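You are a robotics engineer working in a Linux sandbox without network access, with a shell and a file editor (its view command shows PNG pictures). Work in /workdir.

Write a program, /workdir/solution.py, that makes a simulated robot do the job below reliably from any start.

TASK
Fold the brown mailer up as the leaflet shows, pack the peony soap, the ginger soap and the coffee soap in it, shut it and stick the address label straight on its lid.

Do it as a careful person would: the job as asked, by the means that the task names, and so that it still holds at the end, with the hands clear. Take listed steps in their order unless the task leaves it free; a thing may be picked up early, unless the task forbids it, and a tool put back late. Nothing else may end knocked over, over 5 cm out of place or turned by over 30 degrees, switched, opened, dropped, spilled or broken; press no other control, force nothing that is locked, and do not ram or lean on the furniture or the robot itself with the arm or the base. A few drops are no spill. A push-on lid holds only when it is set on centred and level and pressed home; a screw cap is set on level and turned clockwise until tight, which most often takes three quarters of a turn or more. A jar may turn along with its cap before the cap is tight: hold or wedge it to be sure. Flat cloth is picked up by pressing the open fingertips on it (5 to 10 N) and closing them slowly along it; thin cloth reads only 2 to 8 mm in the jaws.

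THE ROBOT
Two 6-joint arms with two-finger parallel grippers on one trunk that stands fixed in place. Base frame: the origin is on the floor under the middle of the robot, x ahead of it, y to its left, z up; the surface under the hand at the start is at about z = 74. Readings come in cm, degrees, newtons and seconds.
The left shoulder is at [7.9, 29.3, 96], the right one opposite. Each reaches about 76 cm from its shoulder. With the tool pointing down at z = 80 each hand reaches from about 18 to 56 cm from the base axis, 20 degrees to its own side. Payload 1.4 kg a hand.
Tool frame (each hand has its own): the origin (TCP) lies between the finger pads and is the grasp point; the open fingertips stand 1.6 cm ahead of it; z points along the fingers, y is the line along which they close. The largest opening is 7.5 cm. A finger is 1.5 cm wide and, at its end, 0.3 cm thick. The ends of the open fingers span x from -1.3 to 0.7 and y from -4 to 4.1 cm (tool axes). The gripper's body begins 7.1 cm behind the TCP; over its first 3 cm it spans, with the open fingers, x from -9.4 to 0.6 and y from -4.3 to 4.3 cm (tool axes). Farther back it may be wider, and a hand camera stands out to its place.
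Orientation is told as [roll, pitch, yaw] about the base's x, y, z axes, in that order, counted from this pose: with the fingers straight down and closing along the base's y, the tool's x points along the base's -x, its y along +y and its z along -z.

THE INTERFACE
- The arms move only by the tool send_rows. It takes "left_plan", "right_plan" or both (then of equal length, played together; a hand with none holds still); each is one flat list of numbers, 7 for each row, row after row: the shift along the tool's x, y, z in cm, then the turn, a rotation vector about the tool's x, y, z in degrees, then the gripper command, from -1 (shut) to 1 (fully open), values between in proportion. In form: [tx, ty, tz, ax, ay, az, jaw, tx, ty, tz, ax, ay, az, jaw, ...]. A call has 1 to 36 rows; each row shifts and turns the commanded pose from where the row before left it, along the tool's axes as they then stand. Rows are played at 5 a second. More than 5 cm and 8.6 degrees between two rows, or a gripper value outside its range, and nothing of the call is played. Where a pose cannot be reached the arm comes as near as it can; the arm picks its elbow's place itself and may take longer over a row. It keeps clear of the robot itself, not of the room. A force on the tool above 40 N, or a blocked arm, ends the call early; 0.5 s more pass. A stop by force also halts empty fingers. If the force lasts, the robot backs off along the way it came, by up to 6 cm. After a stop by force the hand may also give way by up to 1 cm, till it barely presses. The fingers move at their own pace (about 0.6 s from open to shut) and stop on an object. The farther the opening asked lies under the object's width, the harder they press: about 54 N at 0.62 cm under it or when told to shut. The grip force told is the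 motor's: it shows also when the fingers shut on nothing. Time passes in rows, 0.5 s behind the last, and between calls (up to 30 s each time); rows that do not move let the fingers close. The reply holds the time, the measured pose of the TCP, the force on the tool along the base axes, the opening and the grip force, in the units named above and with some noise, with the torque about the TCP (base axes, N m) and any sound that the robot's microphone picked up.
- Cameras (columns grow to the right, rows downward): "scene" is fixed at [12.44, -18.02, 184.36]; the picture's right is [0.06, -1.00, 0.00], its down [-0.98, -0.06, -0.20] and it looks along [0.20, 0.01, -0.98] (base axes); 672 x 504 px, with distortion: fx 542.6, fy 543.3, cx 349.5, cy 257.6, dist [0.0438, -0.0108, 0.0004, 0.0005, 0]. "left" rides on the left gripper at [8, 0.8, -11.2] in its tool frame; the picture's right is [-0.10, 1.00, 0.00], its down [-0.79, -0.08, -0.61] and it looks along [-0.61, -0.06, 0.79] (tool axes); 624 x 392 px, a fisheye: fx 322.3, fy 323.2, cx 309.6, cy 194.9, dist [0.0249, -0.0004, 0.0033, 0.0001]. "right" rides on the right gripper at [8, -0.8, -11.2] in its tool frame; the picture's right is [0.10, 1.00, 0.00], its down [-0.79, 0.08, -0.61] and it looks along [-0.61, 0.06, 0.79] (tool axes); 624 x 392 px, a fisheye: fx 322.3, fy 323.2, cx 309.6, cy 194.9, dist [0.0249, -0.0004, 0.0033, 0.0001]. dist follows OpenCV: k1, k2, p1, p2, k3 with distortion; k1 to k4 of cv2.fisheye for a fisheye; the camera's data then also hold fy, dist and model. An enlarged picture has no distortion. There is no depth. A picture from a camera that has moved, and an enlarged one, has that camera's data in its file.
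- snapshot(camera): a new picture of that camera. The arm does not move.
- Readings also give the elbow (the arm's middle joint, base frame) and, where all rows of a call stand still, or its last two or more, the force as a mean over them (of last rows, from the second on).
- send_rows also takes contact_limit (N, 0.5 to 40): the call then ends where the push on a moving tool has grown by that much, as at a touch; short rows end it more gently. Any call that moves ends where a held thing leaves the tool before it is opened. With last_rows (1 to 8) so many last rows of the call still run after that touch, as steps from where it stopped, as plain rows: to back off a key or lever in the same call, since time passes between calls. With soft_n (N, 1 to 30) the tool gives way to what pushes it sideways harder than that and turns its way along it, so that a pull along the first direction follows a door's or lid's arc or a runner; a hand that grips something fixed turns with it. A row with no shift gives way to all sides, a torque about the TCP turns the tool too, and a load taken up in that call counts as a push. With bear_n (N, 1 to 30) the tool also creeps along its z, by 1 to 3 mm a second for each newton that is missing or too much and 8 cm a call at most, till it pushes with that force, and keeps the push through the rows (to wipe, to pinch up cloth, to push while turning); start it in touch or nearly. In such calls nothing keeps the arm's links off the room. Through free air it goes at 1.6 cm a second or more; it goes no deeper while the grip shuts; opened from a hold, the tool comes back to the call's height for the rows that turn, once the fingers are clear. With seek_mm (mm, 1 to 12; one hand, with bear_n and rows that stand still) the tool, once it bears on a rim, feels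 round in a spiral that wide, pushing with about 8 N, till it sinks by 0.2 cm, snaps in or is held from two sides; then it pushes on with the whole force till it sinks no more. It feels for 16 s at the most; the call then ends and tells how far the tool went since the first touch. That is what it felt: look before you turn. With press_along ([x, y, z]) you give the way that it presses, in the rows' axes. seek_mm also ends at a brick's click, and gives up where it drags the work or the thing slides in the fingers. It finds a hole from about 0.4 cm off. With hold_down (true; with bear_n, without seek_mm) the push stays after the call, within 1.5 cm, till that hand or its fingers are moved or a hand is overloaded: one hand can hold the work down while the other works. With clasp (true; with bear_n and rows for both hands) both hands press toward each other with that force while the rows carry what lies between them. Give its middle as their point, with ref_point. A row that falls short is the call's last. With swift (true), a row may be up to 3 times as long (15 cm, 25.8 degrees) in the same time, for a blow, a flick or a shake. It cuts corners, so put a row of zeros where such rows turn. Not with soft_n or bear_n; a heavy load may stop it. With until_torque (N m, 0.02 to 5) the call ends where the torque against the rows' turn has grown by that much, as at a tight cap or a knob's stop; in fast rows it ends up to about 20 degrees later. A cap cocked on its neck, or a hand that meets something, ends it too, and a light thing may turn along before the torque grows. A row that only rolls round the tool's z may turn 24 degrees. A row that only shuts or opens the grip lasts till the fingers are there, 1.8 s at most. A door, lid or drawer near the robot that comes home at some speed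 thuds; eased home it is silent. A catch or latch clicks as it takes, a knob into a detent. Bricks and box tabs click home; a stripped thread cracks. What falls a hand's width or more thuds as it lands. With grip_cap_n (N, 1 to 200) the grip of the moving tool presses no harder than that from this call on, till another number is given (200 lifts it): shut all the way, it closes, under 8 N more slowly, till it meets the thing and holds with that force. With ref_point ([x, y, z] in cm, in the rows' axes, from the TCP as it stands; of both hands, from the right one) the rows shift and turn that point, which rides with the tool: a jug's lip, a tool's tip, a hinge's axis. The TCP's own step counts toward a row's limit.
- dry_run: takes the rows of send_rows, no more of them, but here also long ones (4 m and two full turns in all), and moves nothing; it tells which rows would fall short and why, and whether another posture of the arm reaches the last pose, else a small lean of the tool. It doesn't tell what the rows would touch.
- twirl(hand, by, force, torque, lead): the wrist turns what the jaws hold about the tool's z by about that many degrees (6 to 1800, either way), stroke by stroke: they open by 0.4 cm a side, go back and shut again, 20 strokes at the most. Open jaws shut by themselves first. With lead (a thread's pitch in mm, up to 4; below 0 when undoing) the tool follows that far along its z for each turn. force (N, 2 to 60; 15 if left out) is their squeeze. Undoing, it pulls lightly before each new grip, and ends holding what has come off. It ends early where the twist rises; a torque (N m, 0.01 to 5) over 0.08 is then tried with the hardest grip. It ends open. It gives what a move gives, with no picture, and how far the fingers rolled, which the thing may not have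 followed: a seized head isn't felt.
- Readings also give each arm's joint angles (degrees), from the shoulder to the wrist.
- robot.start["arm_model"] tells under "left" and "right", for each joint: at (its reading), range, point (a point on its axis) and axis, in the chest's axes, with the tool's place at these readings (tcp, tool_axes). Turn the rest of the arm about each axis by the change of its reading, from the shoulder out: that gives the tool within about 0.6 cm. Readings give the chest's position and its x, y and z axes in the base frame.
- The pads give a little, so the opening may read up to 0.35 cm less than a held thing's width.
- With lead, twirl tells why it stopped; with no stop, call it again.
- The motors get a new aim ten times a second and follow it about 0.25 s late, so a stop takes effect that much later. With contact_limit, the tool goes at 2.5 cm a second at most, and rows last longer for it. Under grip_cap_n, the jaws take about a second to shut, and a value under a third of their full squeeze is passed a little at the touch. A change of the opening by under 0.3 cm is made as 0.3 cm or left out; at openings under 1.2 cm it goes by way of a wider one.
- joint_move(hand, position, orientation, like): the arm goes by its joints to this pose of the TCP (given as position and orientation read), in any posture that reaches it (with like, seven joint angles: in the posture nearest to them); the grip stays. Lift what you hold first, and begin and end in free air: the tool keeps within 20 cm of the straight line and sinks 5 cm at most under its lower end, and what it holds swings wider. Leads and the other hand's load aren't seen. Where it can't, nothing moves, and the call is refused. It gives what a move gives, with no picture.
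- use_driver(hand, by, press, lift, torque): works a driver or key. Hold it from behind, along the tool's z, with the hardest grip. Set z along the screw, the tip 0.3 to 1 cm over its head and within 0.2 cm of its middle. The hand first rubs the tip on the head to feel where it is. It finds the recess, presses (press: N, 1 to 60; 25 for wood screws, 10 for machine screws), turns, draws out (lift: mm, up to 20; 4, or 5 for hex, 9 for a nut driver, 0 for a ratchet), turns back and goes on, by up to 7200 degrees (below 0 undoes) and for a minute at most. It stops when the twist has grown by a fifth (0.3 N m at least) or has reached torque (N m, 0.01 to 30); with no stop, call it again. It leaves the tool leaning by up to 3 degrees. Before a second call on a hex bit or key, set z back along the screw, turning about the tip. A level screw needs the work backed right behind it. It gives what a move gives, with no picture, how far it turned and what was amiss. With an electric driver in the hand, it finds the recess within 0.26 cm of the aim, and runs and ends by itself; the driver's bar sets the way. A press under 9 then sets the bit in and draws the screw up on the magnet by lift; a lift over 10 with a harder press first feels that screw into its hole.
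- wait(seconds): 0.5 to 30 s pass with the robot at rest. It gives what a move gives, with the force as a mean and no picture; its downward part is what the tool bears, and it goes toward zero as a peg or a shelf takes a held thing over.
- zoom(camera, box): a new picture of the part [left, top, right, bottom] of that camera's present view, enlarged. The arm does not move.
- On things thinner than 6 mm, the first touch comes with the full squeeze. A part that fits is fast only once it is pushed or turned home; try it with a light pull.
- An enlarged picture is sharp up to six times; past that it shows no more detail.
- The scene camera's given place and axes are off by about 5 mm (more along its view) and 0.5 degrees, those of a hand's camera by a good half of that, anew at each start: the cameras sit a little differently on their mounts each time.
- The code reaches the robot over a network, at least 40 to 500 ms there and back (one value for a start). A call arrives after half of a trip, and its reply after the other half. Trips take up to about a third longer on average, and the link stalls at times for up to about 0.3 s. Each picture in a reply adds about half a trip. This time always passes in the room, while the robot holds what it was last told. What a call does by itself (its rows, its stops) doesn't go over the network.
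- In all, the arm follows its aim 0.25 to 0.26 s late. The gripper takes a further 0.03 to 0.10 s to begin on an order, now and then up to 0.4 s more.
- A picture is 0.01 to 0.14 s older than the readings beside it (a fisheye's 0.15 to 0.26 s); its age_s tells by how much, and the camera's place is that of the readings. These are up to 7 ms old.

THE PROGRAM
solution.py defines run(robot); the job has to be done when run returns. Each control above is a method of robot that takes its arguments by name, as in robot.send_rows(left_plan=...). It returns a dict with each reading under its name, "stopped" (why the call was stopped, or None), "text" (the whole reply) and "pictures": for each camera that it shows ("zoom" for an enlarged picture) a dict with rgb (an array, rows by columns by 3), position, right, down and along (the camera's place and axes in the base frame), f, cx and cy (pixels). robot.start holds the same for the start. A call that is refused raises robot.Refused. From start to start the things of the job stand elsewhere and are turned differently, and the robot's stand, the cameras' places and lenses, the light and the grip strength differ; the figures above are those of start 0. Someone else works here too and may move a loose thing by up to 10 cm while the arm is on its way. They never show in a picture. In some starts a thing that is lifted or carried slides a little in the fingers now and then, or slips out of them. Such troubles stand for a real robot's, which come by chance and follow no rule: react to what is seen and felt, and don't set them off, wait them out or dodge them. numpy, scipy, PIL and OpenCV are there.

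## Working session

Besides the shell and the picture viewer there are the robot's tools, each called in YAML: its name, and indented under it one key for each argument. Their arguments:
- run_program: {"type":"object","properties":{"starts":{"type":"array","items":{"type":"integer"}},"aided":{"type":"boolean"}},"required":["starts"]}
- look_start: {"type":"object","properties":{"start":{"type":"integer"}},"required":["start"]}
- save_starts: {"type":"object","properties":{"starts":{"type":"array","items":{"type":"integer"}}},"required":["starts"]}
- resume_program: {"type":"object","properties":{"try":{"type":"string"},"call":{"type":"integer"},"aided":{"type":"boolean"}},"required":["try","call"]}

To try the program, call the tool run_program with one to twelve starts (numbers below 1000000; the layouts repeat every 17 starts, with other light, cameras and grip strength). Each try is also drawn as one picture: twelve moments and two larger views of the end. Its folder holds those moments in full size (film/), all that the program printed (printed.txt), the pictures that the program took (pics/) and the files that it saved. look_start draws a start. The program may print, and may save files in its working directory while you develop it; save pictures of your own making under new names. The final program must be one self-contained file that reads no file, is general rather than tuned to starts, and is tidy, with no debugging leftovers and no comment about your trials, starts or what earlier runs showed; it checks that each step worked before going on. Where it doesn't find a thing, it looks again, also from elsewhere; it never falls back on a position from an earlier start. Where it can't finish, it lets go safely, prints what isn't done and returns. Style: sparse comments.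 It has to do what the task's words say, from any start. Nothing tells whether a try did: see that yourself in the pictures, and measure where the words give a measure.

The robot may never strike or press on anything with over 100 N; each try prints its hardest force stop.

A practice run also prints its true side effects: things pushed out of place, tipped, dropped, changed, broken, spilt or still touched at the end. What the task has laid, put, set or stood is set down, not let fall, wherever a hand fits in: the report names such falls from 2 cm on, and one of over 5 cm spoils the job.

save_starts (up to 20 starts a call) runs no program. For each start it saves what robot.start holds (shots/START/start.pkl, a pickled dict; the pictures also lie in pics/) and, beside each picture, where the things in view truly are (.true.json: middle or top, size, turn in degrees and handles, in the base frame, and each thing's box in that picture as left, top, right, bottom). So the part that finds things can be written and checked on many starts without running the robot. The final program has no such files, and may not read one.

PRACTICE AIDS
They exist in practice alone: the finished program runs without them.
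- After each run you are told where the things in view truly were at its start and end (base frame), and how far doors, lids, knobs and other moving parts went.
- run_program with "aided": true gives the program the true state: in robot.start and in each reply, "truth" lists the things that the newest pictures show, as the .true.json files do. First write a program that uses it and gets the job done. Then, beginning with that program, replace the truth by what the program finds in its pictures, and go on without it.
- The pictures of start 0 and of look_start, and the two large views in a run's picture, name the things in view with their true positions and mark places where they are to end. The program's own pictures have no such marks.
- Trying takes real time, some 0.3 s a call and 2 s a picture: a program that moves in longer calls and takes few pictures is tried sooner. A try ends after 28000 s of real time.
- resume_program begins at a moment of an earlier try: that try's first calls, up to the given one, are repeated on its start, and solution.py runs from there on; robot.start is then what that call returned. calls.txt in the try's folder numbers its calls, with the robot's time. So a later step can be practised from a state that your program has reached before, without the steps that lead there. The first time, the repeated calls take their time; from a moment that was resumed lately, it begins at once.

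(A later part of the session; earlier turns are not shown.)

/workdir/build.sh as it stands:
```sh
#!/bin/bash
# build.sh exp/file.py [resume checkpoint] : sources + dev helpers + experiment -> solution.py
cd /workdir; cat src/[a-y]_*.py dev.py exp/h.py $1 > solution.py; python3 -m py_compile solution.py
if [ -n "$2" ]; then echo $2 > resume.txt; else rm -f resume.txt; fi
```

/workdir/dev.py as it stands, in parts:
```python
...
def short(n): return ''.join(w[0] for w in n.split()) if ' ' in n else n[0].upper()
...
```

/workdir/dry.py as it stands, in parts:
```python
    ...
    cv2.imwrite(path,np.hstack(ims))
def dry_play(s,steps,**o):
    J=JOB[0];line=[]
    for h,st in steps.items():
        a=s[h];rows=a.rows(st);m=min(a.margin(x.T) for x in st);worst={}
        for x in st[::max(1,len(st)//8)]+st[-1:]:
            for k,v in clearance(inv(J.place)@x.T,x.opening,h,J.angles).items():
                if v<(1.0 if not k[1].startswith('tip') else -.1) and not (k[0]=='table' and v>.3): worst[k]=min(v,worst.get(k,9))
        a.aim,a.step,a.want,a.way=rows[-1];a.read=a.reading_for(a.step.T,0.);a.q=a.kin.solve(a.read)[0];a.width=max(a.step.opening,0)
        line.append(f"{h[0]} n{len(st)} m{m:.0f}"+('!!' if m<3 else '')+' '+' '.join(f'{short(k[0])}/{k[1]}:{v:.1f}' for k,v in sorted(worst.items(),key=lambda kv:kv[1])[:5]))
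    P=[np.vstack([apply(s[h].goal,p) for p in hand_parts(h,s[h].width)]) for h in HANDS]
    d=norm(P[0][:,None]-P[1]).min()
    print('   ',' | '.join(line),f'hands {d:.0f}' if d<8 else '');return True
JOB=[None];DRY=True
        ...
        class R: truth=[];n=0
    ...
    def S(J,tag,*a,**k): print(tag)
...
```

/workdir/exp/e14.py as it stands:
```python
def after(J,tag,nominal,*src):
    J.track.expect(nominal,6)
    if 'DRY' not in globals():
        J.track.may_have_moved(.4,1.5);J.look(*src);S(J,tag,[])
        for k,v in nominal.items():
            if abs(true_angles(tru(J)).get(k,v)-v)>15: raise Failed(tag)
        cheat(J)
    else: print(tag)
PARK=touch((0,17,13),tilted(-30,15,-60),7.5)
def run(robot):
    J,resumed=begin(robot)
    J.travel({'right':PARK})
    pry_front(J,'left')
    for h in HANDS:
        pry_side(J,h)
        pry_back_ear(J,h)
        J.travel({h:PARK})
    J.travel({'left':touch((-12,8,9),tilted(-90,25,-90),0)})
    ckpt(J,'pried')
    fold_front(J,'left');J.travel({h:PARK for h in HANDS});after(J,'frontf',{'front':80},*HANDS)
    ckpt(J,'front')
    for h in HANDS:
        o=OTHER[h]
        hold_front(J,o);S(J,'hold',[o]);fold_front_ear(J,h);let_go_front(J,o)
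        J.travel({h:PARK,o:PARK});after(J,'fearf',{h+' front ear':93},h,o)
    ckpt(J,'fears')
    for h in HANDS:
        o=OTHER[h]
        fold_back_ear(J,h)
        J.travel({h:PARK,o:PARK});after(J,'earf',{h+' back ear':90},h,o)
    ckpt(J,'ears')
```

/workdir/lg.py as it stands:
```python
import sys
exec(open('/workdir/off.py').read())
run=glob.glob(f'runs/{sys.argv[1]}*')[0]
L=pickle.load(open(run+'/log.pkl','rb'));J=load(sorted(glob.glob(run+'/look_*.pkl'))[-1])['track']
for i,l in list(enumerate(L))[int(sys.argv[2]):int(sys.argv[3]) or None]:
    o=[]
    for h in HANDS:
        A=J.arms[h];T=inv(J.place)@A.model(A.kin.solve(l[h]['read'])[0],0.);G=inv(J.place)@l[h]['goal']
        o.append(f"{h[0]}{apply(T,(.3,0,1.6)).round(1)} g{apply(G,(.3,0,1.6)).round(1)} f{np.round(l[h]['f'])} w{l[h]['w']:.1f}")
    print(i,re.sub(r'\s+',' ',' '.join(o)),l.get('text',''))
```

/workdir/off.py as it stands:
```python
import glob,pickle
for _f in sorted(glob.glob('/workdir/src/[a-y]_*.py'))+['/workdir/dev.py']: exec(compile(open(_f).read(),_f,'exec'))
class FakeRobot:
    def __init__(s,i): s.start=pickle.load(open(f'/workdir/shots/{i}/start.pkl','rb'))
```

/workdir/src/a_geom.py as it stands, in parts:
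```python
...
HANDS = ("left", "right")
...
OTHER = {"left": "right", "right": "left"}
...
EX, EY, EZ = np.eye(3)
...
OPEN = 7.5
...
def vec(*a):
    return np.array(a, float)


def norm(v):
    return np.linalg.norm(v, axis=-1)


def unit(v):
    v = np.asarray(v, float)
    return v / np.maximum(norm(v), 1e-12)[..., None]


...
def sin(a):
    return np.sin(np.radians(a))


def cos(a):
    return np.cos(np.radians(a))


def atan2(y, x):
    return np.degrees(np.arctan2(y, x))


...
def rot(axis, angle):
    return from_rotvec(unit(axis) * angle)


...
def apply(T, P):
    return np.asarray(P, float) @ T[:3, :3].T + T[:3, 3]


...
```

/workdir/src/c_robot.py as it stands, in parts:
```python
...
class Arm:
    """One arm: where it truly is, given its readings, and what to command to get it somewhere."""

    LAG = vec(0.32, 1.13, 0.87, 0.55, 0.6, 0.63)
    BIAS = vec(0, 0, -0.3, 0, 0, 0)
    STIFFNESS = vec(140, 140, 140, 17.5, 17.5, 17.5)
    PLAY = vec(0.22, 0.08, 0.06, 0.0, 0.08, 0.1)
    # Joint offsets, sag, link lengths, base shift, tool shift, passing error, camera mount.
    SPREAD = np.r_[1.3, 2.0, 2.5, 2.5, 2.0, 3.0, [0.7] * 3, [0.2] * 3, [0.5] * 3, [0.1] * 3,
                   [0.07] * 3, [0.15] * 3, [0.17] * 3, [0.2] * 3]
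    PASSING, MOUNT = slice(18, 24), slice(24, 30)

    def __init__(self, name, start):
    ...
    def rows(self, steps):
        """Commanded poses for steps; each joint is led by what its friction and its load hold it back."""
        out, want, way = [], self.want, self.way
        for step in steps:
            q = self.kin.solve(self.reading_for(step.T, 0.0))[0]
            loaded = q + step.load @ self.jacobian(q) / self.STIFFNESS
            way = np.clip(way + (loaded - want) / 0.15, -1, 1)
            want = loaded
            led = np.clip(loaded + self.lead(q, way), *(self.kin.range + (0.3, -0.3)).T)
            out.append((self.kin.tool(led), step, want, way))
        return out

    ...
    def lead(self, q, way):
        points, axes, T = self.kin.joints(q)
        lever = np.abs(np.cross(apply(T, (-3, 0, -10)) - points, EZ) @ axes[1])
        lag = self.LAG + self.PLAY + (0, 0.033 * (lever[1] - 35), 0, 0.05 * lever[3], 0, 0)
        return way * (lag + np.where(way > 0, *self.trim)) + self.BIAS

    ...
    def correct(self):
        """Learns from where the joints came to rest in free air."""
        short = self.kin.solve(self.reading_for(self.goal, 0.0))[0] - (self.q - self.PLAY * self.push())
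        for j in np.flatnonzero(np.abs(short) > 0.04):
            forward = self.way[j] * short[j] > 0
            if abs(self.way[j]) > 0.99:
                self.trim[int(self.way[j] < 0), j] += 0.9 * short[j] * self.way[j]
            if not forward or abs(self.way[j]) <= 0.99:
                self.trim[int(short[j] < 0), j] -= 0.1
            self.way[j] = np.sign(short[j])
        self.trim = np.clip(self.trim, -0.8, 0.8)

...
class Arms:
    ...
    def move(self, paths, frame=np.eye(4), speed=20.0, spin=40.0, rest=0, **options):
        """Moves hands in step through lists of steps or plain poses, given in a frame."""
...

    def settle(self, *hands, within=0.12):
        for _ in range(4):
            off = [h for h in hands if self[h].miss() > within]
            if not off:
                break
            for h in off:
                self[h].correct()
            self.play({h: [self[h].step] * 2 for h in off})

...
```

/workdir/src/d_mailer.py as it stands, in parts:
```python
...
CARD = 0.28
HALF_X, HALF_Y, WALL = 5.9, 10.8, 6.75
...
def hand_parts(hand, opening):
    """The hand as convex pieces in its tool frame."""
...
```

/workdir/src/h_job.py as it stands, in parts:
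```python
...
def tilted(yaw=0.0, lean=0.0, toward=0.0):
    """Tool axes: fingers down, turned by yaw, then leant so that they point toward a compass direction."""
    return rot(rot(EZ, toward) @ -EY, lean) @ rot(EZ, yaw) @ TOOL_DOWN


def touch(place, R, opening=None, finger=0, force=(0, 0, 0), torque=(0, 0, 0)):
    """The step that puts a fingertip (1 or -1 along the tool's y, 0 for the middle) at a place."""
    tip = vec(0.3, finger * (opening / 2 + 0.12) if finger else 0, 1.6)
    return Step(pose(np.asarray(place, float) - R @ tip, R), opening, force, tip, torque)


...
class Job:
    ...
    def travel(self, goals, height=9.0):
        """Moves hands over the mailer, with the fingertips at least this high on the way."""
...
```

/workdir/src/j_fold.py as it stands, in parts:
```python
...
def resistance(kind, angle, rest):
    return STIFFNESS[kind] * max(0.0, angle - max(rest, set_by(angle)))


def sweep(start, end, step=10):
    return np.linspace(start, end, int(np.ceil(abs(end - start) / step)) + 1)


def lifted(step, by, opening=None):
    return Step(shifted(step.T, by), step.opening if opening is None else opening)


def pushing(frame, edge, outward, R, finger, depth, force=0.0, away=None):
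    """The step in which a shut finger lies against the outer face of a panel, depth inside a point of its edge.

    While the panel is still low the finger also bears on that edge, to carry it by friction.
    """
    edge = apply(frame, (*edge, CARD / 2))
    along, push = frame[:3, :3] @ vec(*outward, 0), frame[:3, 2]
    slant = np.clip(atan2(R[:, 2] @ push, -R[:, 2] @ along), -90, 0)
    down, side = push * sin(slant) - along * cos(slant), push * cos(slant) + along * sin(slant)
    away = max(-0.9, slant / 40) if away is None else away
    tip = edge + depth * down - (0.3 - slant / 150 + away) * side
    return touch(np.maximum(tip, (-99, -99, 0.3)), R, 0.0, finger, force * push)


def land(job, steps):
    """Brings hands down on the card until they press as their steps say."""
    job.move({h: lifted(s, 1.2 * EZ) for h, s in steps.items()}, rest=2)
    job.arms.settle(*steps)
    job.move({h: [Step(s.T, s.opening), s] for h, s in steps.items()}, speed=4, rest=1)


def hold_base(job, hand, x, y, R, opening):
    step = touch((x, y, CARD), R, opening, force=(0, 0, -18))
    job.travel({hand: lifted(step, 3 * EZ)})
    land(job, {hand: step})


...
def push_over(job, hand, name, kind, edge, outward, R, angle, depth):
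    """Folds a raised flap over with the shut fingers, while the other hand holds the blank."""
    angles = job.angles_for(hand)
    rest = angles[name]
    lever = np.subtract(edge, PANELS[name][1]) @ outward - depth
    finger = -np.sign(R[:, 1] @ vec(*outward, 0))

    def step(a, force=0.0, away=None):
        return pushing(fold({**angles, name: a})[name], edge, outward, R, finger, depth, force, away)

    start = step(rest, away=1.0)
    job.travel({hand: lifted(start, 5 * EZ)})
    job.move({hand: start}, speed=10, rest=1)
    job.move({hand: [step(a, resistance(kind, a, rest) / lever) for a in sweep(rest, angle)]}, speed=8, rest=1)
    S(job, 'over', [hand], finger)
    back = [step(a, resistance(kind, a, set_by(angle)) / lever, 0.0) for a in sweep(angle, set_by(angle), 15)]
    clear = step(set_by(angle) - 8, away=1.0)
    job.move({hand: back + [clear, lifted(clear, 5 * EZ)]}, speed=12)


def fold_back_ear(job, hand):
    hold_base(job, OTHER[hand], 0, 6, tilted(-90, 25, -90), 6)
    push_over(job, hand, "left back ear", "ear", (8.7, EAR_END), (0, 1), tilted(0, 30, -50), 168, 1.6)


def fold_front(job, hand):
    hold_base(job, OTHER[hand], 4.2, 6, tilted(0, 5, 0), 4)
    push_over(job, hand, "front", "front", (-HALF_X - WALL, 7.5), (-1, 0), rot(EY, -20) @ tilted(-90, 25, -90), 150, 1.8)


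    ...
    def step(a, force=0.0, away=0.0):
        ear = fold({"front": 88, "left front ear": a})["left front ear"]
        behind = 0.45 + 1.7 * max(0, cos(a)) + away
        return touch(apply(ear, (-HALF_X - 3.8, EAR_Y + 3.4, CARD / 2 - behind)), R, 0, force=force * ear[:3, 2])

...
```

View /workdir/pics/m.png

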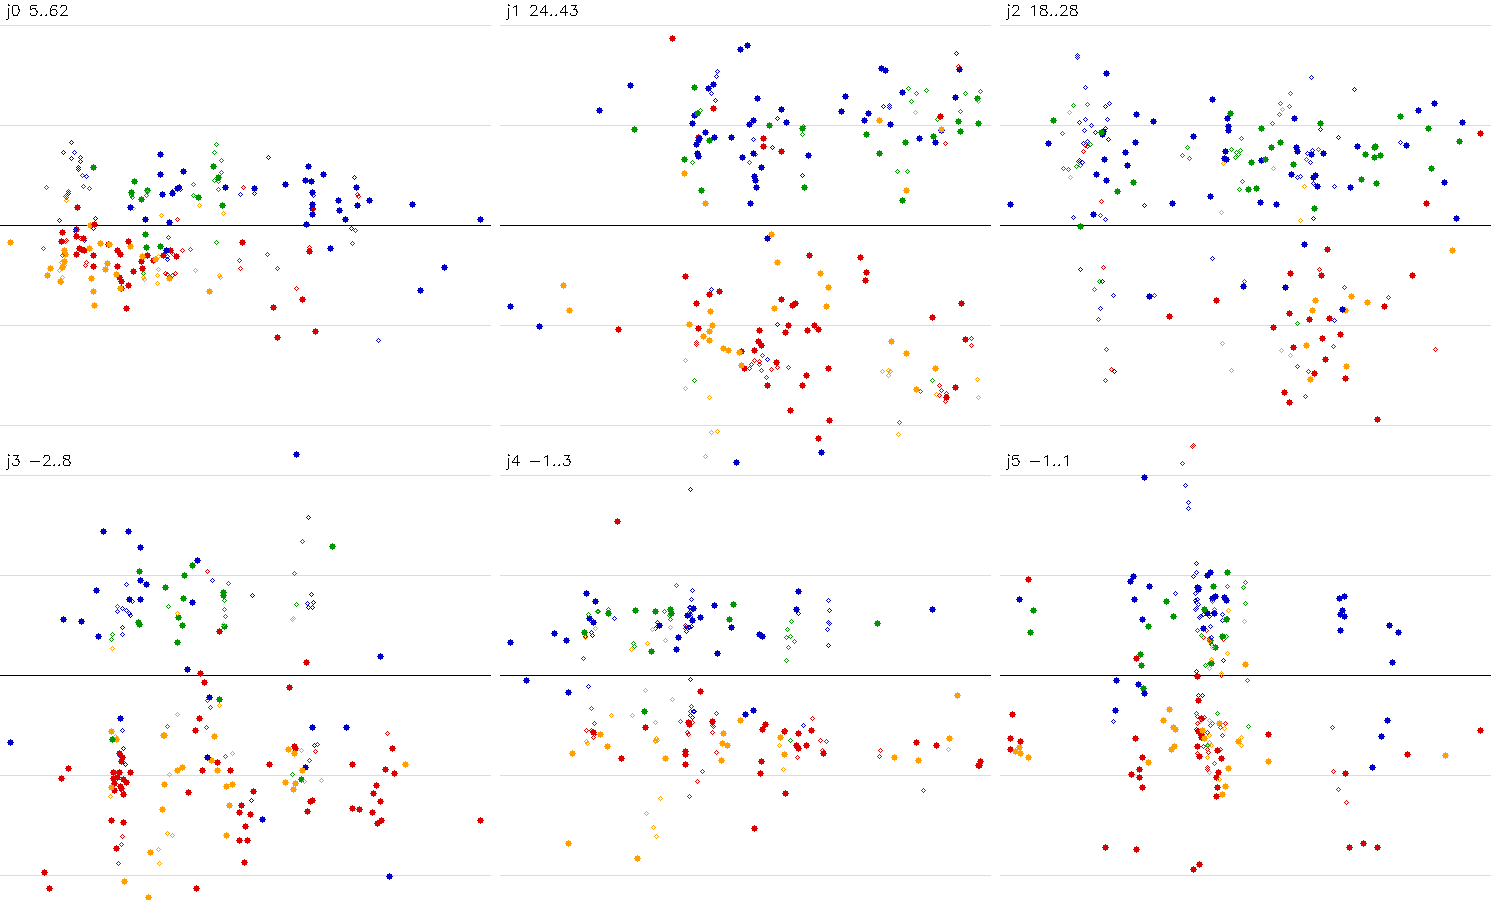

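```bash
cd /workdir && python3 - <<'EOF'
s=open('src/c_robot.py').read()
s=s.replace("""    LAG = vec(0.32, 1.13, 0.87, 0.55, 0.6, 0.63)
    BIAS = vec(0, 0, -0.3, 0, 0, 0)""","""    LAG = vec(0.32, 1.1, 0.87, 0.75, 0.6, 0.63)
    BIAS = vec(0, -0.13, -0.2, -0.1, 0, 0)""")
s=s.replace("(0, 0.033 * (lever[1] - 35), 0, 0.05 * lever[3], 0, 0)","(0, 0.033 * (lever[1] - 35), 0, 0.02 * lever[3], 0, 0)")
s=s.replace("""            way = np.clip(way + (loaded - want) / 0.15, -1, 1)
""","""            way = np.clip(way + (loaded - want) / 0.15, -1, 1)
            self.trim = self.trim * np.exp(-np.abs(loaded - want) / 6)
""")
s=s.replace("""    def settle(self, *hands, within=0.12):
        for _ in range(4):""","""    def settle(self, *hands, within=0.2):
        for _ in range(3):""")
s=s.replace("np.flatnonzero(np.abs(short) > 0.04)","np.flatnonzero(np.abs(short) > (0.08, 0.08, 0.08, 0.15, 0.15, 0.4))")
s=s.replace("""            self.way[j] = np.sign(short[j])
""","""            self.way = np.where(np.arange(6) == j, np.sign(short), self.way)
""")
open('src/c_robot.py','w').write(s)
s=open('src/j_fold.py').read()
a=s.index('def pushing');b=s.index('def land')
s=s[:a]+'''def pushing(frame, edge, outward, R, finger, depth, force=0.0, away=None):
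    """The step in which a finger's pad lies against the outer face of a panel, depth inside a point of its edge.

    While the panel is still low the finger also bears on that edge, to carry it by friction.
    """
    edge = apply(frame, (*edge, CARD / 2))
    along, push = frame[:3, :3] @ vec(*outward, 0), frame[:3, 2]
    slant = np.clip(atan2(R[:, 2] @ push, -R[:, 2] @ along), -90, 0)
    down, side = push * sin(slant) - along * cos(slant), push * cos(slant) + along * sin(slant)
    away = max(-1.0, slant / 35) if away is None else away
    tip = edge + min(depth, (edge[2] - 0.6) / max(0.1, -down[2])) * down - (0.25 + away) * side
    return touch(tip, R, 5.0, finger, force * push)


'''+s[b:]
s=s.replace("force=(0, 0, -18))","force=(0, 0, -22))")
s=s.replace("finger = -np.sign(R[:, 1] @ vec(*outward, 0))","finger = np.sign(R[:, 1] @ vec(*outward, 0))")
s=s.replace("""    start = step(rest, away=1.0)
    job.travel({hand: lifted(start, 5 * EZ)})
    job.move({hand: start}, speed=10, rest=1)
    job.move({hand: [step(a, resistance(kind, a, rest) / lever) for a in sweep(rest, angle)]}, speed=8, rest=1)
""","""    start = step(rest, away=0.8)
    job.travel({hand: lifted(start, 4 * EZ)})
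    job.move({hand: lifted(start, 0.2 * EZ)}, speed=8, rest=1)
    job.arms.settle(hand)
    arc = [step(a, resistance(kind, a, rest) / lever) for a in (rest, rest, *sweep(rest, 60, 5), *sweep(70, angle))]
    job.move({hand: arc[:3]}, speed=8, rest=1)
    S(job, 'touch', [hand], finger)
    job.move({hand: arc[3:10]}, speed=8, rest=1)
    S(job, 'up', [hand], finger)
    job.move({hand: arc[10:]}, speed=8, rest=1)
""")
s=s.replace("hold_base(job, OTHER[hand], 4.2, 6, tilted(0, 5, 0), 4)","hold_base(job, OTHER[hand], 3.8, 5.5, tilted(0, 5, 0), OPEN)")
s=s.replace("(-HALF_X - WALL, 7.5)","(-HALF_X - WALL, 6.5)").replace("rot(EY, -20) @ tilted(-90, 25, -90), 150","rot(EY, -18) @ tilted(-90, 27, -90), 148")
open('src/j_fold.py','w').write(s)
s=open('exp/e14.py').read()
a=s.index("    J.travel({'right':PARK})");b=s.index("    fold_front(J")
open('exp/e16.py','w').write(s[:a]+s[b:])
EOF
python3 dry.py exp/e16.py 031_start10/ck_pried.pkl 2>&1 | grep -v '^    [lr] n[0-9]* m[0-9]*  *$' | head -70; ./build.sh exp/e16.py 031_start10/ck_pried.pkl
```

```text
    r n10 m32  hands 7
    r n3 m45  hands 8
    l n7 m33  hands 6
    l n4 m31 F/rootB:0.8 hands 6
    l n5 m33 F/tipB:-0.2 F/rootB:0.7 hands 6
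touch
    l n8 m34 F/tipB:-0.1 F/rootB:0.9 hands 6
up
    l n12 m39  hands 5
over
    l n15 m38  | r n15 m32  
frontf
    r n1 m44 F/tipA:-0.1 F/tipB:-0.1 F/rootA:0.3 F/rootB:0.3 
    r n2 m52 F/rootA:0.4 F/rootB:0.8 
hold
    l n4 m49 lfe/tipB:-0.3 lfe/tipA:-0.2 lfe/rootB:0.8 lfe/rootA:0.8 
    l n19 m48 lfe/tipB:-0.4 lfe/tipA:-0.4 lfe/rootA:0.8 lfe/rootB:0.8 hands 6
over
    r n4 m44 F/tipA:-0.1 F/tipB:-0.1 F/rootA:0.3 F/rootB:0.3 
    l n12 m38  | r n12 m43  
fearf
    l n1 m52 F/tipA:-0.1 F/tipB:-0.1 F/rootA:0.3 F/rootB:0.3 
    l n2 m61 F/rootB:0.4 F/rootA:0.8 
hold
    r n4 m46 rfe/tipA:-0.3 rfe/tipB:-0.2 rfe/rootA:0.8 rfe/rootB:0.8 
    r n20 m49 rfe/tipA:-0.4 rfe/tipB:-0.3 rfe/rootA:0.8 rfe/rootB:0.8 hands 6
over
    l n4 m52 F/tipA:-0.1 F/tipB:-0.1 F/rootA:0.3 F/rootB:0.3 
    r n12 m43  | l n12 m38  
fearf
    r n4 m60 B/tipB:-0.1 rfe/rootA:0.7 rfe/body:0.7 
    l n5 m70 lbe/tipA:-0.3 
touch
    l n8 m70 lbe/tipA:-0.2 
up
    l n13 m68 lfe/cam:0.7 hands 4
over
    l n11 m60 lfe/cam:0.7 
    l n14 m38  | r n14 m43  
earf
    l n4 m62 lfe/rootB:0.7 lfe/body:0.7 
    r n5 m67 rbe/tipB:-0.3 rbe/rootB:1.0 
touch
    r n8 m68 rbe/tipB:-0.3 
up
    r n13 m69 rfe/cam:0.7 hands 4
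over
    r n11 m65 rfe/cam:0.7 
    r n14 m43  | l n14 m38  
earf
```

```bash
cd /workdir && python3 - <<'EOF'
s=open('src/j_fold.py').read()
s=s.replace("hold_base(job, OTHER[hand], 0, 6, tilted(-90, 25, -90), 6)","hold_base(job, OTHER[hand], 1, 5.5, tilted(0, 5, 0), 5)")
open('src/j_fold.py','w').write(s)
s=open('dry.py').read()
s=s.replace("""    d=norm(P[0][:,None]-P[1]).min()
""","""    d=hand_gap([[apply(s[h].goal,p) for p in hand_parts(h,s[h].width)] for h in HANDS])
""").replace("f'hands {d:.0f}' if d<8","f'hands {d:.1f}' if d<5").replace("def dry_play","""DIRS=unit(np.random.RandomState(0).randn(3000,3))
def hand_gap(P):
    hi=np.array([(p@DIRS.T).max(0) for p in P[0]]);lo=np.array([(p@DIRS.T).min(0) for p in P[1]])
    return (lo[None]-hi[:,None]).max(2).min()
def dry_play""")
open('dry.py','w').write(s)
EOF
python3 dry.py exp/e16.py 031_start10/ck_pried.pkl 2>&1 | grep -v '^    [lr] n[0-9]* m[0-9]*  *$' | grep -B1 -E "hands|!!" | head -50; ./build.sh exp/e16.py 031_start10/ck_pried.pkl
```

```text
up
    l n12 m39  hands 4.3
--
    l n4 m49 lfe/tipB:-0.3 lfe/tipA:-0.2 lfe/rootB:0.8 lfe/rootA:0.8 
    l n19 m48 lfe/tipB:-0.4 lfe/tipA:-0.4 lfe/rootA:0.8 lfe/rootB:0.8 hands 4.6
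--
    r n4 m46 rfe/tipA:-0.3 rfe/tipB:-0.2 rfe/rootA:0.8 rfe/rootB:0.8 
    r n20 m49 rfe/tipA:-0.4 rfe/tipB:-0.3 rfe/rootA:0.8 rfe/rootB:0.8 hands 4.6
--
up
    l n13 m68 lfe/cam:0.7 hands 3.3
--
up
    r n13 m69 rfe/cam:0.7 hands 3.3
```

resume_program:
  try: "031_start10"
  call: 100
  aided: true

```text
start 10: the program ran to its end; ended at 282 s after 75 calls; force stops 2, the hardest at 40 N; side effects: none; picture: runs/032_start10/film.png
truly, at the start (base frame, cm): brown mailer middle [37.3, -3.3, 74.1], turned -107.0 degrees; peony soap middle [35.1, 31.4, 75.0], turned -165.0 degrees; brown mailer inside top [37.7, -3.4, 74.3], turned -107.0 degrees; ginger soap middle [59.8, 26.1, 75.0], turned -124.0 degrees; coffee soap middle [49.0, 29.2, 75.0], turned -1.0 degrees; address label middle [38.6, -40.0, 81.6], turned -86.0 degrees; brown mailer right outer wall middle [33.2, -16.9, 74.1], turned to -0.0 degrees (shut 90.0, open 0.0); brown mailer front wall middle [28.4, -0.6, 74.1], turned to 0.0 degrees (shut 90.0, open 0.0); brown mailer right front ear middle [24.7, -13.2, 74.1], turned to -0.0 degrees (shut 90.0, open 0.0); brown mailer right wall top middle [32.1, -20.5, 74.1], turned to 0.0 degrees (shut 90.0, open 0.0); brown mailer back wall middle [46.2, -6.0, 74.1], turned to -0.0 degrees (shut 90.0, open 0.0); brown mailer right back ear middle [42.3, -18.5, 74.1], turned to 0.0 degrees (shut 90.0, open 0.0); brown mailer right inner wall middle [31.0, -24.0, 74.1], turned to 0.0 degrees (shut 90.0, open 0.0); brown mailer left front ear middle [32.3, 11.9, 74.1], turned to -0.0 degrees (shut 90.0, open 0.0); brown mailer left outer wall middle [41.4, 10.3, 74.1], turned to -0.0 degrees (shut 90.0, open 0.0); brown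 mailer right lid wing middle [51.4, -20.3, 74.1], turned to 0.0 degrees (shut 90.0, open 0.0)
truly, at the end (base frame, cm): brown mailer middle [37.4, -1.7, 74.1], turned -90.0 degrees; peony soap middle [35.1, 31.4, 75.0], turned -165.0 degrees; brown mailer inside top [37.8, -1.7, 74.3], turned -90.0 degrees; ginger soap middle [59.8, 26.1, 75.0], turned -124.0 degrees; coffee soap middle [49.0, 29.2, 75.0], turned -1.0 degrees; address label middle [38.6, -40.0, 81.6], turned -86.0 degrees; brown mailer left front ear middle [33.1, 8.7, 78.0], turned to 92.8 degrees (shut 90.0, open 0.0); brown mailer left inner wall middle [37.4, 19.7, 75.4], turned to 22.2 degrees (shut 90.0, open 0.0); brown mailer right front ear middle [33.2, -12.0, 78.0], turned to 93.2 degrees (shut 90.0, open 0.0); brown mailer right inner wall middle [37.5, -23.1, 75.3], turned to 21.0 degrees (shut 90.0, open 0.0); brown mailer left wall top middle [37.4, 16.3, 74.2], turned to -0.9 degrees (shut 90.0, open 0.0); brown mailer left outer wall middle [37.4, 12.6, 74.2], turned to 0.2 degrees (shut 90.0, open 0.0); brown mailer right wall top middle [37.4, -19.7, 74.2], turned to -0.9 degrees (shut 90.0, open 0.0); brown mailer right outer wall middle [37.4, -15.9, 74.2], turned to 0.1 degrees (shut 90.0, open 0.0); brown mailer left back ear middle [46.6, 8.7, 76.8], turned to 91.9 degrees (shut 90.0, open 0.0); brown mailer right back ear middle [46.6, -12.2, 76.8], turned to 89.4 degrees (shut 90.0, open 0.0)
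truly, parts that move: brown mailer right outer wall turns from 90 (shut) to 0 (open) degrees: -0 at the start, -0.1 to 0.3 on the way, 0.1 at the end; brown mailer front wall turns from 90 (shut) to 0 (open) degrees: 0 at the start, 0 to 142.1 on the way, 73.8 at the end; brown mailer right front ear turns from 90 (shut) to 0 (open) degrees: -0 at the start, -14 to 172 on the way, 93.2 at the end; brown mailer right wall top turns from 90 (shut) to 0 (open) degrees: 0 at the start, -1.1 to 1.9 on the way, -0.9 at the end; brown mailer back wall turns from 90 (shut) to 0 (open) degrees: -0 at the start, -0 to -0 on the way, 0 at the end; brown mailer right back ear turns from 90 (shut) to 0 (open) degrees: 0 at the start, 0 to 170.9 on the way, 89.4 at the end; brown mailer right inner wall turns from 90 (shut) to 0 (open) degrees: 0 at the start, 0 to 52.2 on the way, 21 at the end; brown mailer left front ear turns from 90 (shut) to 0 (open) degrees: -0 at the start, -14 to 172 on the way, 92.8 at the end
touch l[-13.5 7.1 -0.5] e[-2.4 0.6 -1.3][ 2. 5. -1.] x[ 2. 4. 13.] w5.0 M[ 0.1 -0.4] -0 F13 rbe24 
up l[-11.1 6.9 2.7] e[-1.8 0.4 -1.1][ 1. 4. -0.] x[ 4. 2. 10.] w5.0 M[ 0.2 -0.3] -0 F37 
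over l[-2.4 6.7 2.6] e[-0.5 0.2 -0.4][1. 2. 1.] x[ 5. -1. -7.] w5.0 M[ 0.4 -0.3] -1 F142 lbe23 lfe-14 rfe-14 
  look115  [333 409] [38.46 -1.42] -1.1 
frontf M[ 0. -0.2] 0 lfe-2 li22 rfe-2 ri21 
== front call 115
hold r[-6. 5.7 4.3] e[ 0.1 0.2 -0.1][-0. 0. -0.] x[-0. 0. -9.] w0.3 M[ 0.2 -0.1] 0 F87 
over l[-5.6 7.6 3.1] e[-0.6 0.4 -0.9][1. 1. 1.] x[-3. 0. 3.] w0.0 r[-6.1 5.7 4.4] e[-0. 0.2 -0.1][-0. 0. -1.] x[-0. 0. -9.] w0.3 M[-0.1 0.1] 2 lfe172 
  look127  [482 566] [38.42 -1.34] 0.6 
fearf M[-0. 0.] 0 lfe93 
hold l[-5.5 5.5 3.4] e[ 0.5 -0. -1.1][ 1. -1. 1.] x[-2. 1. -4.] w0.2 M[ 0.8 -0.2] 1  
over l[-5.7 5.5 3.4] e[ 0.4 -0. -1.1][ 1. -0. -1.] x[-1. 1. -4.] w0.2 r[-5.2 7.5 4.1] e[-0.2 0.3 0.1][0. 1. 0.] x[-4. -2. -3.] w0.0 M[ 0.3 -0.4] -1 rfe172 
  look139  [511 600] [37.51 -1.52] -0.1 
fearf M[-0. -0.2] 0 rfe93 
== fears call 139
touch l[ 8.9 14.8 0.9] e[ 0.2 0.7 -0.2][ 2. -0. 1.] x[-1. 0. 4.] w5.0 M[-0. -0.2] 0 F74 lbe28 
up l[ 8.9 13.2 2.8] e[ 0.2 0.3 -0.4][ 0. -0. 0.] x[-2. -1. 5.] w5.0 M[-0. -0.2] 0 lbe54 
over l[8.8 7.2 0.7] e[ 0.1 0.4 -0.5][0. 0. 1.] x[-0. -1. -4.] w5.0 M[-0. -0.2] 0 lbe172 
  look157  [508 611] [37.4  -1.65] -0.2 lbe96/92
earf M[ 0. -0.] 0 lbe92 
touch r[ 8.8 14.6 1.2] e[0.1 0.4 0.1][ 1. -0. 1.] x[-0. -1. 1.] w5.0 M[ 0. -0.] 0 rbe31 
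up r[ 8.8 12.7 3.3] e[ 0.1 -0.2 0.1][-0. -0. 0.] x[-1. -0. 3.] w5.0 M[ 0. -0.] 0 rbe60 
over r[8.3 6.6 0.7] e[-0.4 -0.2 -0.5][-0. 1. -0.] x[ 0. -0. -4.] w5.0 M[ 0. -0.] 0 rbe171 
  look175  [524 625] [37.41 -1.59] -0.1 rbe93/89
earf M[-0. -0.1] 0 rbe89 
== ears call 175
```

```bash
cd /workdir; head -8 runs/032*/printed.txt
```

```text
touch l[-13.5 7.1 -0.5] e[-2.4 0.6 -1.3][ 2. 5. -1.] x[ 2. 4. 13.] w5.0 M[ 0.1 -0.4] -0 F13 rbe24 
up l[-11.1 6.9 2.7] e[-1.8 0.4 -1.1][ 1. 4. -0.] x[ 4. 2. 10.] w5.0 M[ 0.2 -0.3] -0 F37 
over l[-2.4 6.7 2.6] e[-0.5 0.2 -0.4][1. 2. 1.] x[ 5. -1. -7.] w5.0 M[ 0.4 -0.3] -1 F142 lbe23 lfe-14 rfe-14 
  look115  [333 409] [38.46 -1.42] -1.1 
frontf M[ 0. -0.2] 0 lfe-2 li22 rfe-2 ri21 
== front call 115
hold r[-6. 5.7 4.3] e[ 0.1 0.2 -0.1][-0. 0. -0.] x[-0. 0. -9.] w0.3 M[ 0.2 -0.1] 0 F87 
over l[-5.6 7.6 3.1] e[-0.6 0.4 -0.9][1. 1. 1.] x[-3. 0. 3.] w0.0 r[-6.1 5.7 4.4] e[-0. 0.2 -0.1][-0. 0. -1.] x[-0. 0. -9.] w0.3 M[-0.1 0.1] 2 lfe172 
```

```bash
cd /workdir && python3 lg.py 032 0 14 | cut -c1-170; python3 lg.py 031 0 48 | cut -c1-140; grep -A3 EDGE maps.py | head -5
```

```text
0 l[-11.4 8.1 8.2] g[-11.3 8.2 9. ] f[ 4. -4. -1.] w0.0 r[ 4.3 -5. 3. ] g[ 4.6 -5.2 3.3] f[-0. 1. 2.] w7.5 
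1 l[-11.4 8.1 8.2] g[-11.3 8.2 9. ] f[ 4. -3. -0.] w0.0 r[ 4.4 -4.9 1.4] g[ 4.6 -5.2 1.5] f[1. 0. 3.] w7.5 
2 l[-11.5 8.1 8.2] g[-11.3 8.2 9. ] f[ 4. -3. -0.] w0.0 r[ 4. -5.1 -0.3] g[ 4.6 -5.2 0.3] f[ 0. 0. 24.] w7.5 
3 l[-9.9 7. 4.1] g[-9.6 6.7 5.1] f[-0. -0. 3.] w5.0 r[ 4. -5.1 -0.2] g[ 4.6 -5.2 0.3] f[-3. -2. 24.] w7.5 
4 l[-10.2 7.3 0.2] g[-9.6 6.7 1.3] f[-1. 0. 6.] w5.0 r[ 4. -5.1 -0.2] g[ 4.6 -5.2 0.3] f[-3. -2. 24.] w7.5 
5 l[-10.1 7.3 0.2] g[-9.6 6.7 1.3] f[-0. -4. -1.] w5.0 r[ 4. -5.1 -0.2] g[ 4.6 -5.2 0.3] f[-2. -2. 25.] w7.5 
6 l[-10.1 7.3 0.3] g[-9.6 6.7 1.3] f[ 0. -3. -4.] w5.0 r[ 4. -5.1 -0.2] g[ 4.6 -5.2 0.3] f[-3. -2. 24.] w7.5 
7 l[-10.1 7.2 0.3] g[-9.6 6.7 1.3] f[-4. 1. -5.] w5.0 r[ 4. -5.1 -0.2] g[ 4.6 -5.2 0.3] f[-2. -3. 25.] w7.5 
8 l[-10. 7.2 0.2] g[-7.9 6.8 1.6] f[-9. 3. 2.] w5.0 r[ 4. -5.1 -0.2] g[ 4.6 -5.2 0.3] f[-2. -2. 25.] w7.5 
9 l[-7.6 7.1 3.4] g[-6.1 6.8 4.6] f[-9. -1. -4.] w5.0 r[ 4.1 -5. -0.2] g[ 4.6 -5.2 0.3] f[-2. -2. 25.] w7.5 
10 l[1. 7.2 3.4] g[1.3 6.8 3.8] f[-11. 3. 14.] w5.0 r[ 4.2 -5. -0.3] g[ 4.6 -5.2 0.3] f[-1. -2. 25.] w7.5 
11 l[-5.1 6.1 10. ] g[-5.5 6.8 10.3] f[-0. 2. -4.] w5.0 r[ 4.2 -5. -0.2] g[ 4.6 -5.2 0.3] f[-2. -2. 26.] w7.5 
12 l[ 0.5 17.4 12.3] g[ 0.6 17.3 13. ] f[-6. 1. -1.] w7.5 r[ 0.9 -16.6 13. ] g[ 0.9 -16.7 13. ] f[ 6. 2. -0.] w7.5 
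13 l[ 0.5 17.4 12.3] g[ 0.6 17.3 13. ] f[-7. 2. -1.] w7.5 r[-6.6 -5.2 8.9] g[-6.5 -5.1 9. ] f[ 6. 3. -0.] w3.0 
0 l[ 1.2 12. 10.6] g[ 0.9 11.9 10. ] f[-0. 2. -3.] w7.5 r[ 0.6 -17.2 13. ] g[ 0.7 -17.2 13. ] f[7. 3. 0.] w7.5 
1 l[-8.7 6. 2.3] g[-8.3 6. 2.6] f[-0. 0. 2.] w7.5 r[ 0.6 -17.2 13. ] g[ 0.7 -17.2 13. ] f[6. 4. 1.] w7.5 
2 l[-8.6 6. 1.3] g[-8.4 6. 1.3] f[2. 0. 2.] w7.5 r[ 0.6 -17.2 13. ] g[ 0.7 -17.2 13. ] f[8. 3. 0.] w7.5 
3 l[-8.8 6.4 -0. ] g[-8.4 6. 0.1] f[ 2. -1. 18.] w7.5 r[ 0.6 -17.2 13. ] g[ 0.7 -17.2 13. ] f[ 6. 2. -0.] w7.5 
4 l[-8.8 6.4 -0. ] g[-8.4 6. 0.1] f[ 0. 0. 18.] w6.4 r[ 0.6 -17.3 13. ] g[ 0.7 -17.2 13. ] f[6. 2. 0.] w7.5 
5 l[-7. 6. 2.8] g[-7.2 5.9 2.7] f[-7. 2. 14.] w6.2 r[ 0.6 -17.3 12.9] g[ 0.7 -17.2 13. ] f[6. 2. 0.] w7.5 
6 l[-8.4 5.8 7.4] g[-8.4 6. 7.1] f[ 5. -3. 0.] w7.5 r[ 0.6 -17.3 12.9] g[ 0.7 -17.2 13. ] f[7. 3. 1.] w7.5 
7 l[ 0.5 22.2 2.3] g[ 0.8 21.9 2.6] f[ 1. -0. 2.] w7.5 r[ 0.6 -17.3 12.9] g[ 0.7 -17.2 13. ] f[7. 1. 1.] w7.5 
8 l[ 0.9 22.2 1.2] g[ 0.9 22. 1.3] f[-1. -1. 3.] w7.5 r[ 0.6 -17.3 12.9] g[ 0.7 -17.2 13. ] f[8. 3. 1.] w7.5 
9 l[ 0.9 22.2 1.1] g[ 0.9 22. 1.3] f[ 6. -0. -1.] w7.5 r[ 0.6 -17.3 12.9] g[ 0.7 -17.2 13. ] f[6. 2. 0.] w7.5 
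10 l[ 1.3 21.8 1.5] g[ 0.9 22. 1.3] f[-1. 1. -3.] w7.5 r[ 0.6 -17.3 12.9] g[ 0.7 -17.2 13. ] f[7. 3. 1.] w7.5 
11 l[ 1. 21.6 1.4] g[ 0.9 22. 1.3] f[ 6. 0. -3.] w7.5 r[ 0.6 -17.3 12.9] g[ 0.7 -17.2 13. ] f[6. 2. 1.] w7.5 
12 l[ 0.7 21.9 1.4] g[ 0.9 22. 1.3] f[ 5. -2. -3.] w7.5 r[ 0.6 -17.3 12.9] g[ 0.7 -17.2 13. ] f[7. 2. 0.] w7.5 
13 l[ 0.1 22.1 -0.1] g[ 0.9 22. 0.1] f[ 0. -1. 2.] w7.5 r[ 0.6 -17.3 12.9] g[ 0.7 -17.2 13. ] f[ 0. 1. -0.] w7.5 
14 l[ 0. 22.2 -0.2] g[ 0.9 22. 0.1] f[-1. -1. 15.] w6.2 r[ 0.6 -17.3 12.9] g[ 0.7 -17.2 13. ] f[0. 0. 0.] w7.5 
15 l[ 0.4 20.1 3.1] g[ 0.9 20.4 2.8] f[-6. 5. 16.] w5.7 r[ 0.6 -17.3 12.9] g[ 0.7 -17.2 13. ] f[0. 1. 1.] w7.5 
16 l[ 0.8 22. 7.3] g[ 0.9 22. 7.1] f[ 6. -2. -2.] w7.5 r[ 0.6 -17.3 12.9] g[ 0.7 -17.2 13. ] f[1. 0. 1.] w7.5 
17 l[ 8. 13.7 1.5] g[ 9.2 13.6 2.6] f[ 0. -1. 2.] w6.6 r[ 0.6 -17.3 12.9] g[ 0.7 -17.2 13. ] f[ 1. 0. -0.] w7.5 
18 l[ 8.3 13.5 0.7] g[ 9.3 13.5 1.3] f[-2. 1. 2.] w6.6 r[ 0.6 -17.3 12.9] g[ 0.7 -17.2 13. ] f[ 0. 0. -1.] w7.5 
19 l[ 9.4 13.2 1.2] g[ 9.3 13.5 1.3] f[-5. 2. 2.] w6.6 r[ 0.6 -17.3 12.9] g[ 0.7 -17.2 13. ] f[0. 0. 0.] w7.5 
20 l[ 9.5 13.2 1.5] g[ 9.3 13.5 1.3] f[ 3. -3. -2.] w6.6 r[ 0.6 -17.3 12.9] g[ 0.7 -17.2 13. ] f[1. 0. 0.] w7.5 
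21 l[ 9.5 13.2 1.5] g[ 9.3 13.5 1.3] f[ 3. -2. -3.] w6.6 r[ 0.6 -17.3 12.9] g[ 0.7 -17.2 13. ] f[0. 0. 1.] w7.5 
22 l[ 9.5 13.4 1.5] g[ 9.3 13.5 1.3] f[ 4. -3. -3.] w6.6 r[ 0.6 -17.3 12.9] g[ 0.7 -17.2 13. ] f[0. 0. 0.] w7.5 
23 l[ 8.8 13.8 -0.1] g[ 9.3 13.5 0.1] f[ 1. -3. 15.] w6.6 r[ 0.6 -17.3 12.9] g[ 0.7 -17.2 13. ] f[ 1. 1. -1.] w7.5 
24 l[ 8.8 13.8 -0.1] g[ 9.3 13.5 0.1] f[ 0. -1. 15.] w5.1 r[ 0.6 -17.3 12.9] g[ 0.7 -17.2 13. ] f[ 0. -0. -0.] w7.5 
25 l[ 9.1 11.8 2.7] g[ 9.3 12. 2.4] f[-4. 5. 16.] w4.8 r[ 0.6 -17.3 12.9] g[ 0.7 -17.2 13. ] f[0. 0. 0.] w7.5 
26 l[ 9.7 13.5 7.5] g[ 9.3 13.5 7.1] f[ 8. -4. -1.] w7.5 r[ 0.6 -17.3 12.9] g[ 0.7 -17.2 13. ] f[ 1. 1. -0.] w7.5 
27 l[ 1. 17.7 13.2] g[ 0.8 17.6 13. ] f[ 2. -2. -2.] w7.5 r[ 0.6 -17.3 12.9] g[ 0.7 -17.2 13. ] f[ 1. 0. -1.] w7.5 
28 l[ 1. 17.7 13.2] g[ 0.8 17.6 13. ] f[ 1. -1. -2.] w7.5 r[ -1. -21.7 2.4] g[ -0.2 -21.3 2.6] f[-2. 1. 3.] w7.5 
29 l[ 1. 17.7 13.3] g[ 0.8 17.6 13. ] f[ 2. -2. -2.] w7.5 r[ -0.8 -21.8 0.9] g[ -0.2 -21.3 1.3] f[0. 2. 3.] w7.5 
30 l[ 1. 17.7 13.3] g[ 0.8 17.6 13. ] f[ 2. -2. -3.] w7.5 r[ -0.5 -21.6 1. ] g[ -0.2 -21.3 1.3] f[ 6. 1. -1.] w7.5 
31 l[ 1. 17.7 13.3] g[ 0.8 17.6 13. ] f[ 1. -2. -2.] w7.5 r[ -0.7 -21.6 0.9] g[ -0.2 -21.3 1.3] f[ 5. 2. -3.] w7.5 
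32 l[ 1. 17.7 13.3] g[ 0.8 17.6 13. ] f[ 2. -1. -2.] w7.5 r[ 0. -21.4 1.4] g[ -0.2 -21.3 1.3] f[ 0. 1. -3.] w7.5 
33 l[ 1. 17.7 13.3] g[ 0.8 17.6 13. ] f[ 1. -2. -2.] w7.5 r[ -0.3 -21.4 1.2] g[ -0.2 -21.3 1.3] f[ 6. 2. -2.] w7.5 
34 l[ 1. 17.7 13.3] g[ 0.8 17.6 13. ] f[ 1. -0. 0.] w7.5 r[ -0.9 -21.5 -0.1] g[ -0.2 -21.3 0.1] f[-1. 0. 2.] w7.5 
35 l[ 1. 17.7 13.3] g[ 0.8 17.6 13. ] f[ 0. 0. -1.] w7.5 r[ -1. -21.3 -0.2] g[ -0.2 -21.3 0.1] f[ 0. -0. 14.] w6.1 
36 l[ 1. 17.7 13.3] g[ 0.8 17.6 13. ] f[ 1. 0. -0.] w7.5 r[ -0.9 -19.4 2.9] g[ -0.2 -19.8 2.8] f[-4. -5. 15.] w5.5 
37 l[ 1. 17.7 13.3] g[ 0.8 17.6 13. ] f[ 1. -0. -0.] w7.5 r[ -0.1 -21.2 7.5] g[ -0.2 -21.3 7.1] f[ 6. 2. -0.] w7.5 
38 l[ 1. 17.7 13.3] g[ 0.8 17.6 13. ] f[-0. -1. -0.] w7.5 r[ 8. -13.2 2.3] g[ 8.4 -13.4 2.6] f[ 2. -1. 2.] w6.7 
39 l[ 1. 17.7 13.3] g[ 0.8 17.6 13. ] f[ 0. -1. 0.] w7.5 r[ 8.3 -13. 1.6] g[ 8.5 -13.4 1.3] f[ 0. -2. 2.] w6.7 
40 l[ 1. 17.7 13.3] g[ 0.8 17.6 13. ] f[-0. 0. -0.] w7.5 r[ 8.2 -13.5 1.2] g[ 8.5 -13.4 1.3] f[-6. -2. 2.] w6.7 
41 l[ 1. 17.7 13.3] g[ 0.8 17.6 13. ] f[ 0. -0. 0.] w7.5 r[ 8.5 -13.5 1.3] g[ 8.5 -13.4 1.3] f[-9. -2. 2.] w6.7 
42 l[ 1. 17.7 13.3] g[ 0.8 17.6 13. ] f[ 1. -1. 0.] w7.5 r[ 9. -13.5 1.8] g[ 8.5 -13.4 1.3] f[ 6. 4. -2.] w6.7 
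43 l[ 1. 17.7 13.3] g[ 0.8 17.6 13. ] f[ 0. -0. -1.] w7.5 r[ 8.5 -13. 1.5] g[ 8.5 -13.4 1.3] f[-0. -0. 3.] w6.7 
44 l[ 1. 17.7 13.3] g[ 0.8 17.6 13. ] f[ 1. -0. -0.] w7.5 r[ 7.6 -13.2 -0.3] g[ 8.5 -13.4 0.1] f[ 1. 1. 17.] w6.7 
45 l[ 1. 17.7 13.3] g[ 0.8 17.6 13. ] f[ 0. -1. 0.] w7.5 r[ 7.6 -13.3 -0.3] g[ 8.5 -13.4 0.1] f[ 1. -0. 16.] w5.1 
46 l[ 1. 17.7 13.3] g[ 0.8 17.6 13. ] f[ 0. -0. -0.] w7.5 r[ 7.7 -11.7 2.3] g[ 8.5 -11.9 2.4] f[-6. -6. 15.] w4.9 
47 l[ 1. 17.7 13.3] g[ 0.8 17.6 13. ] f[ 0. -1. 1.] w7.5 r[ 8.7 -13.4 7.4] g[ 8.5 -13.4 7.1] f[ 8. 3. -1.] w7.5 
EDGE={0:19.6,1:25.8,2:24.5,3:29.5,4:30,5:22.5,6:29,7:25.3,8:30.5,9:20,10:25.5,11:24.5,12:20,13:31,14:34,15:24.5,16:20.7}
def things(i):
    out={}
    for f in sorted(glob.glob(f'/workdir/shots/{i}/pics/*.true.json')):
--
```

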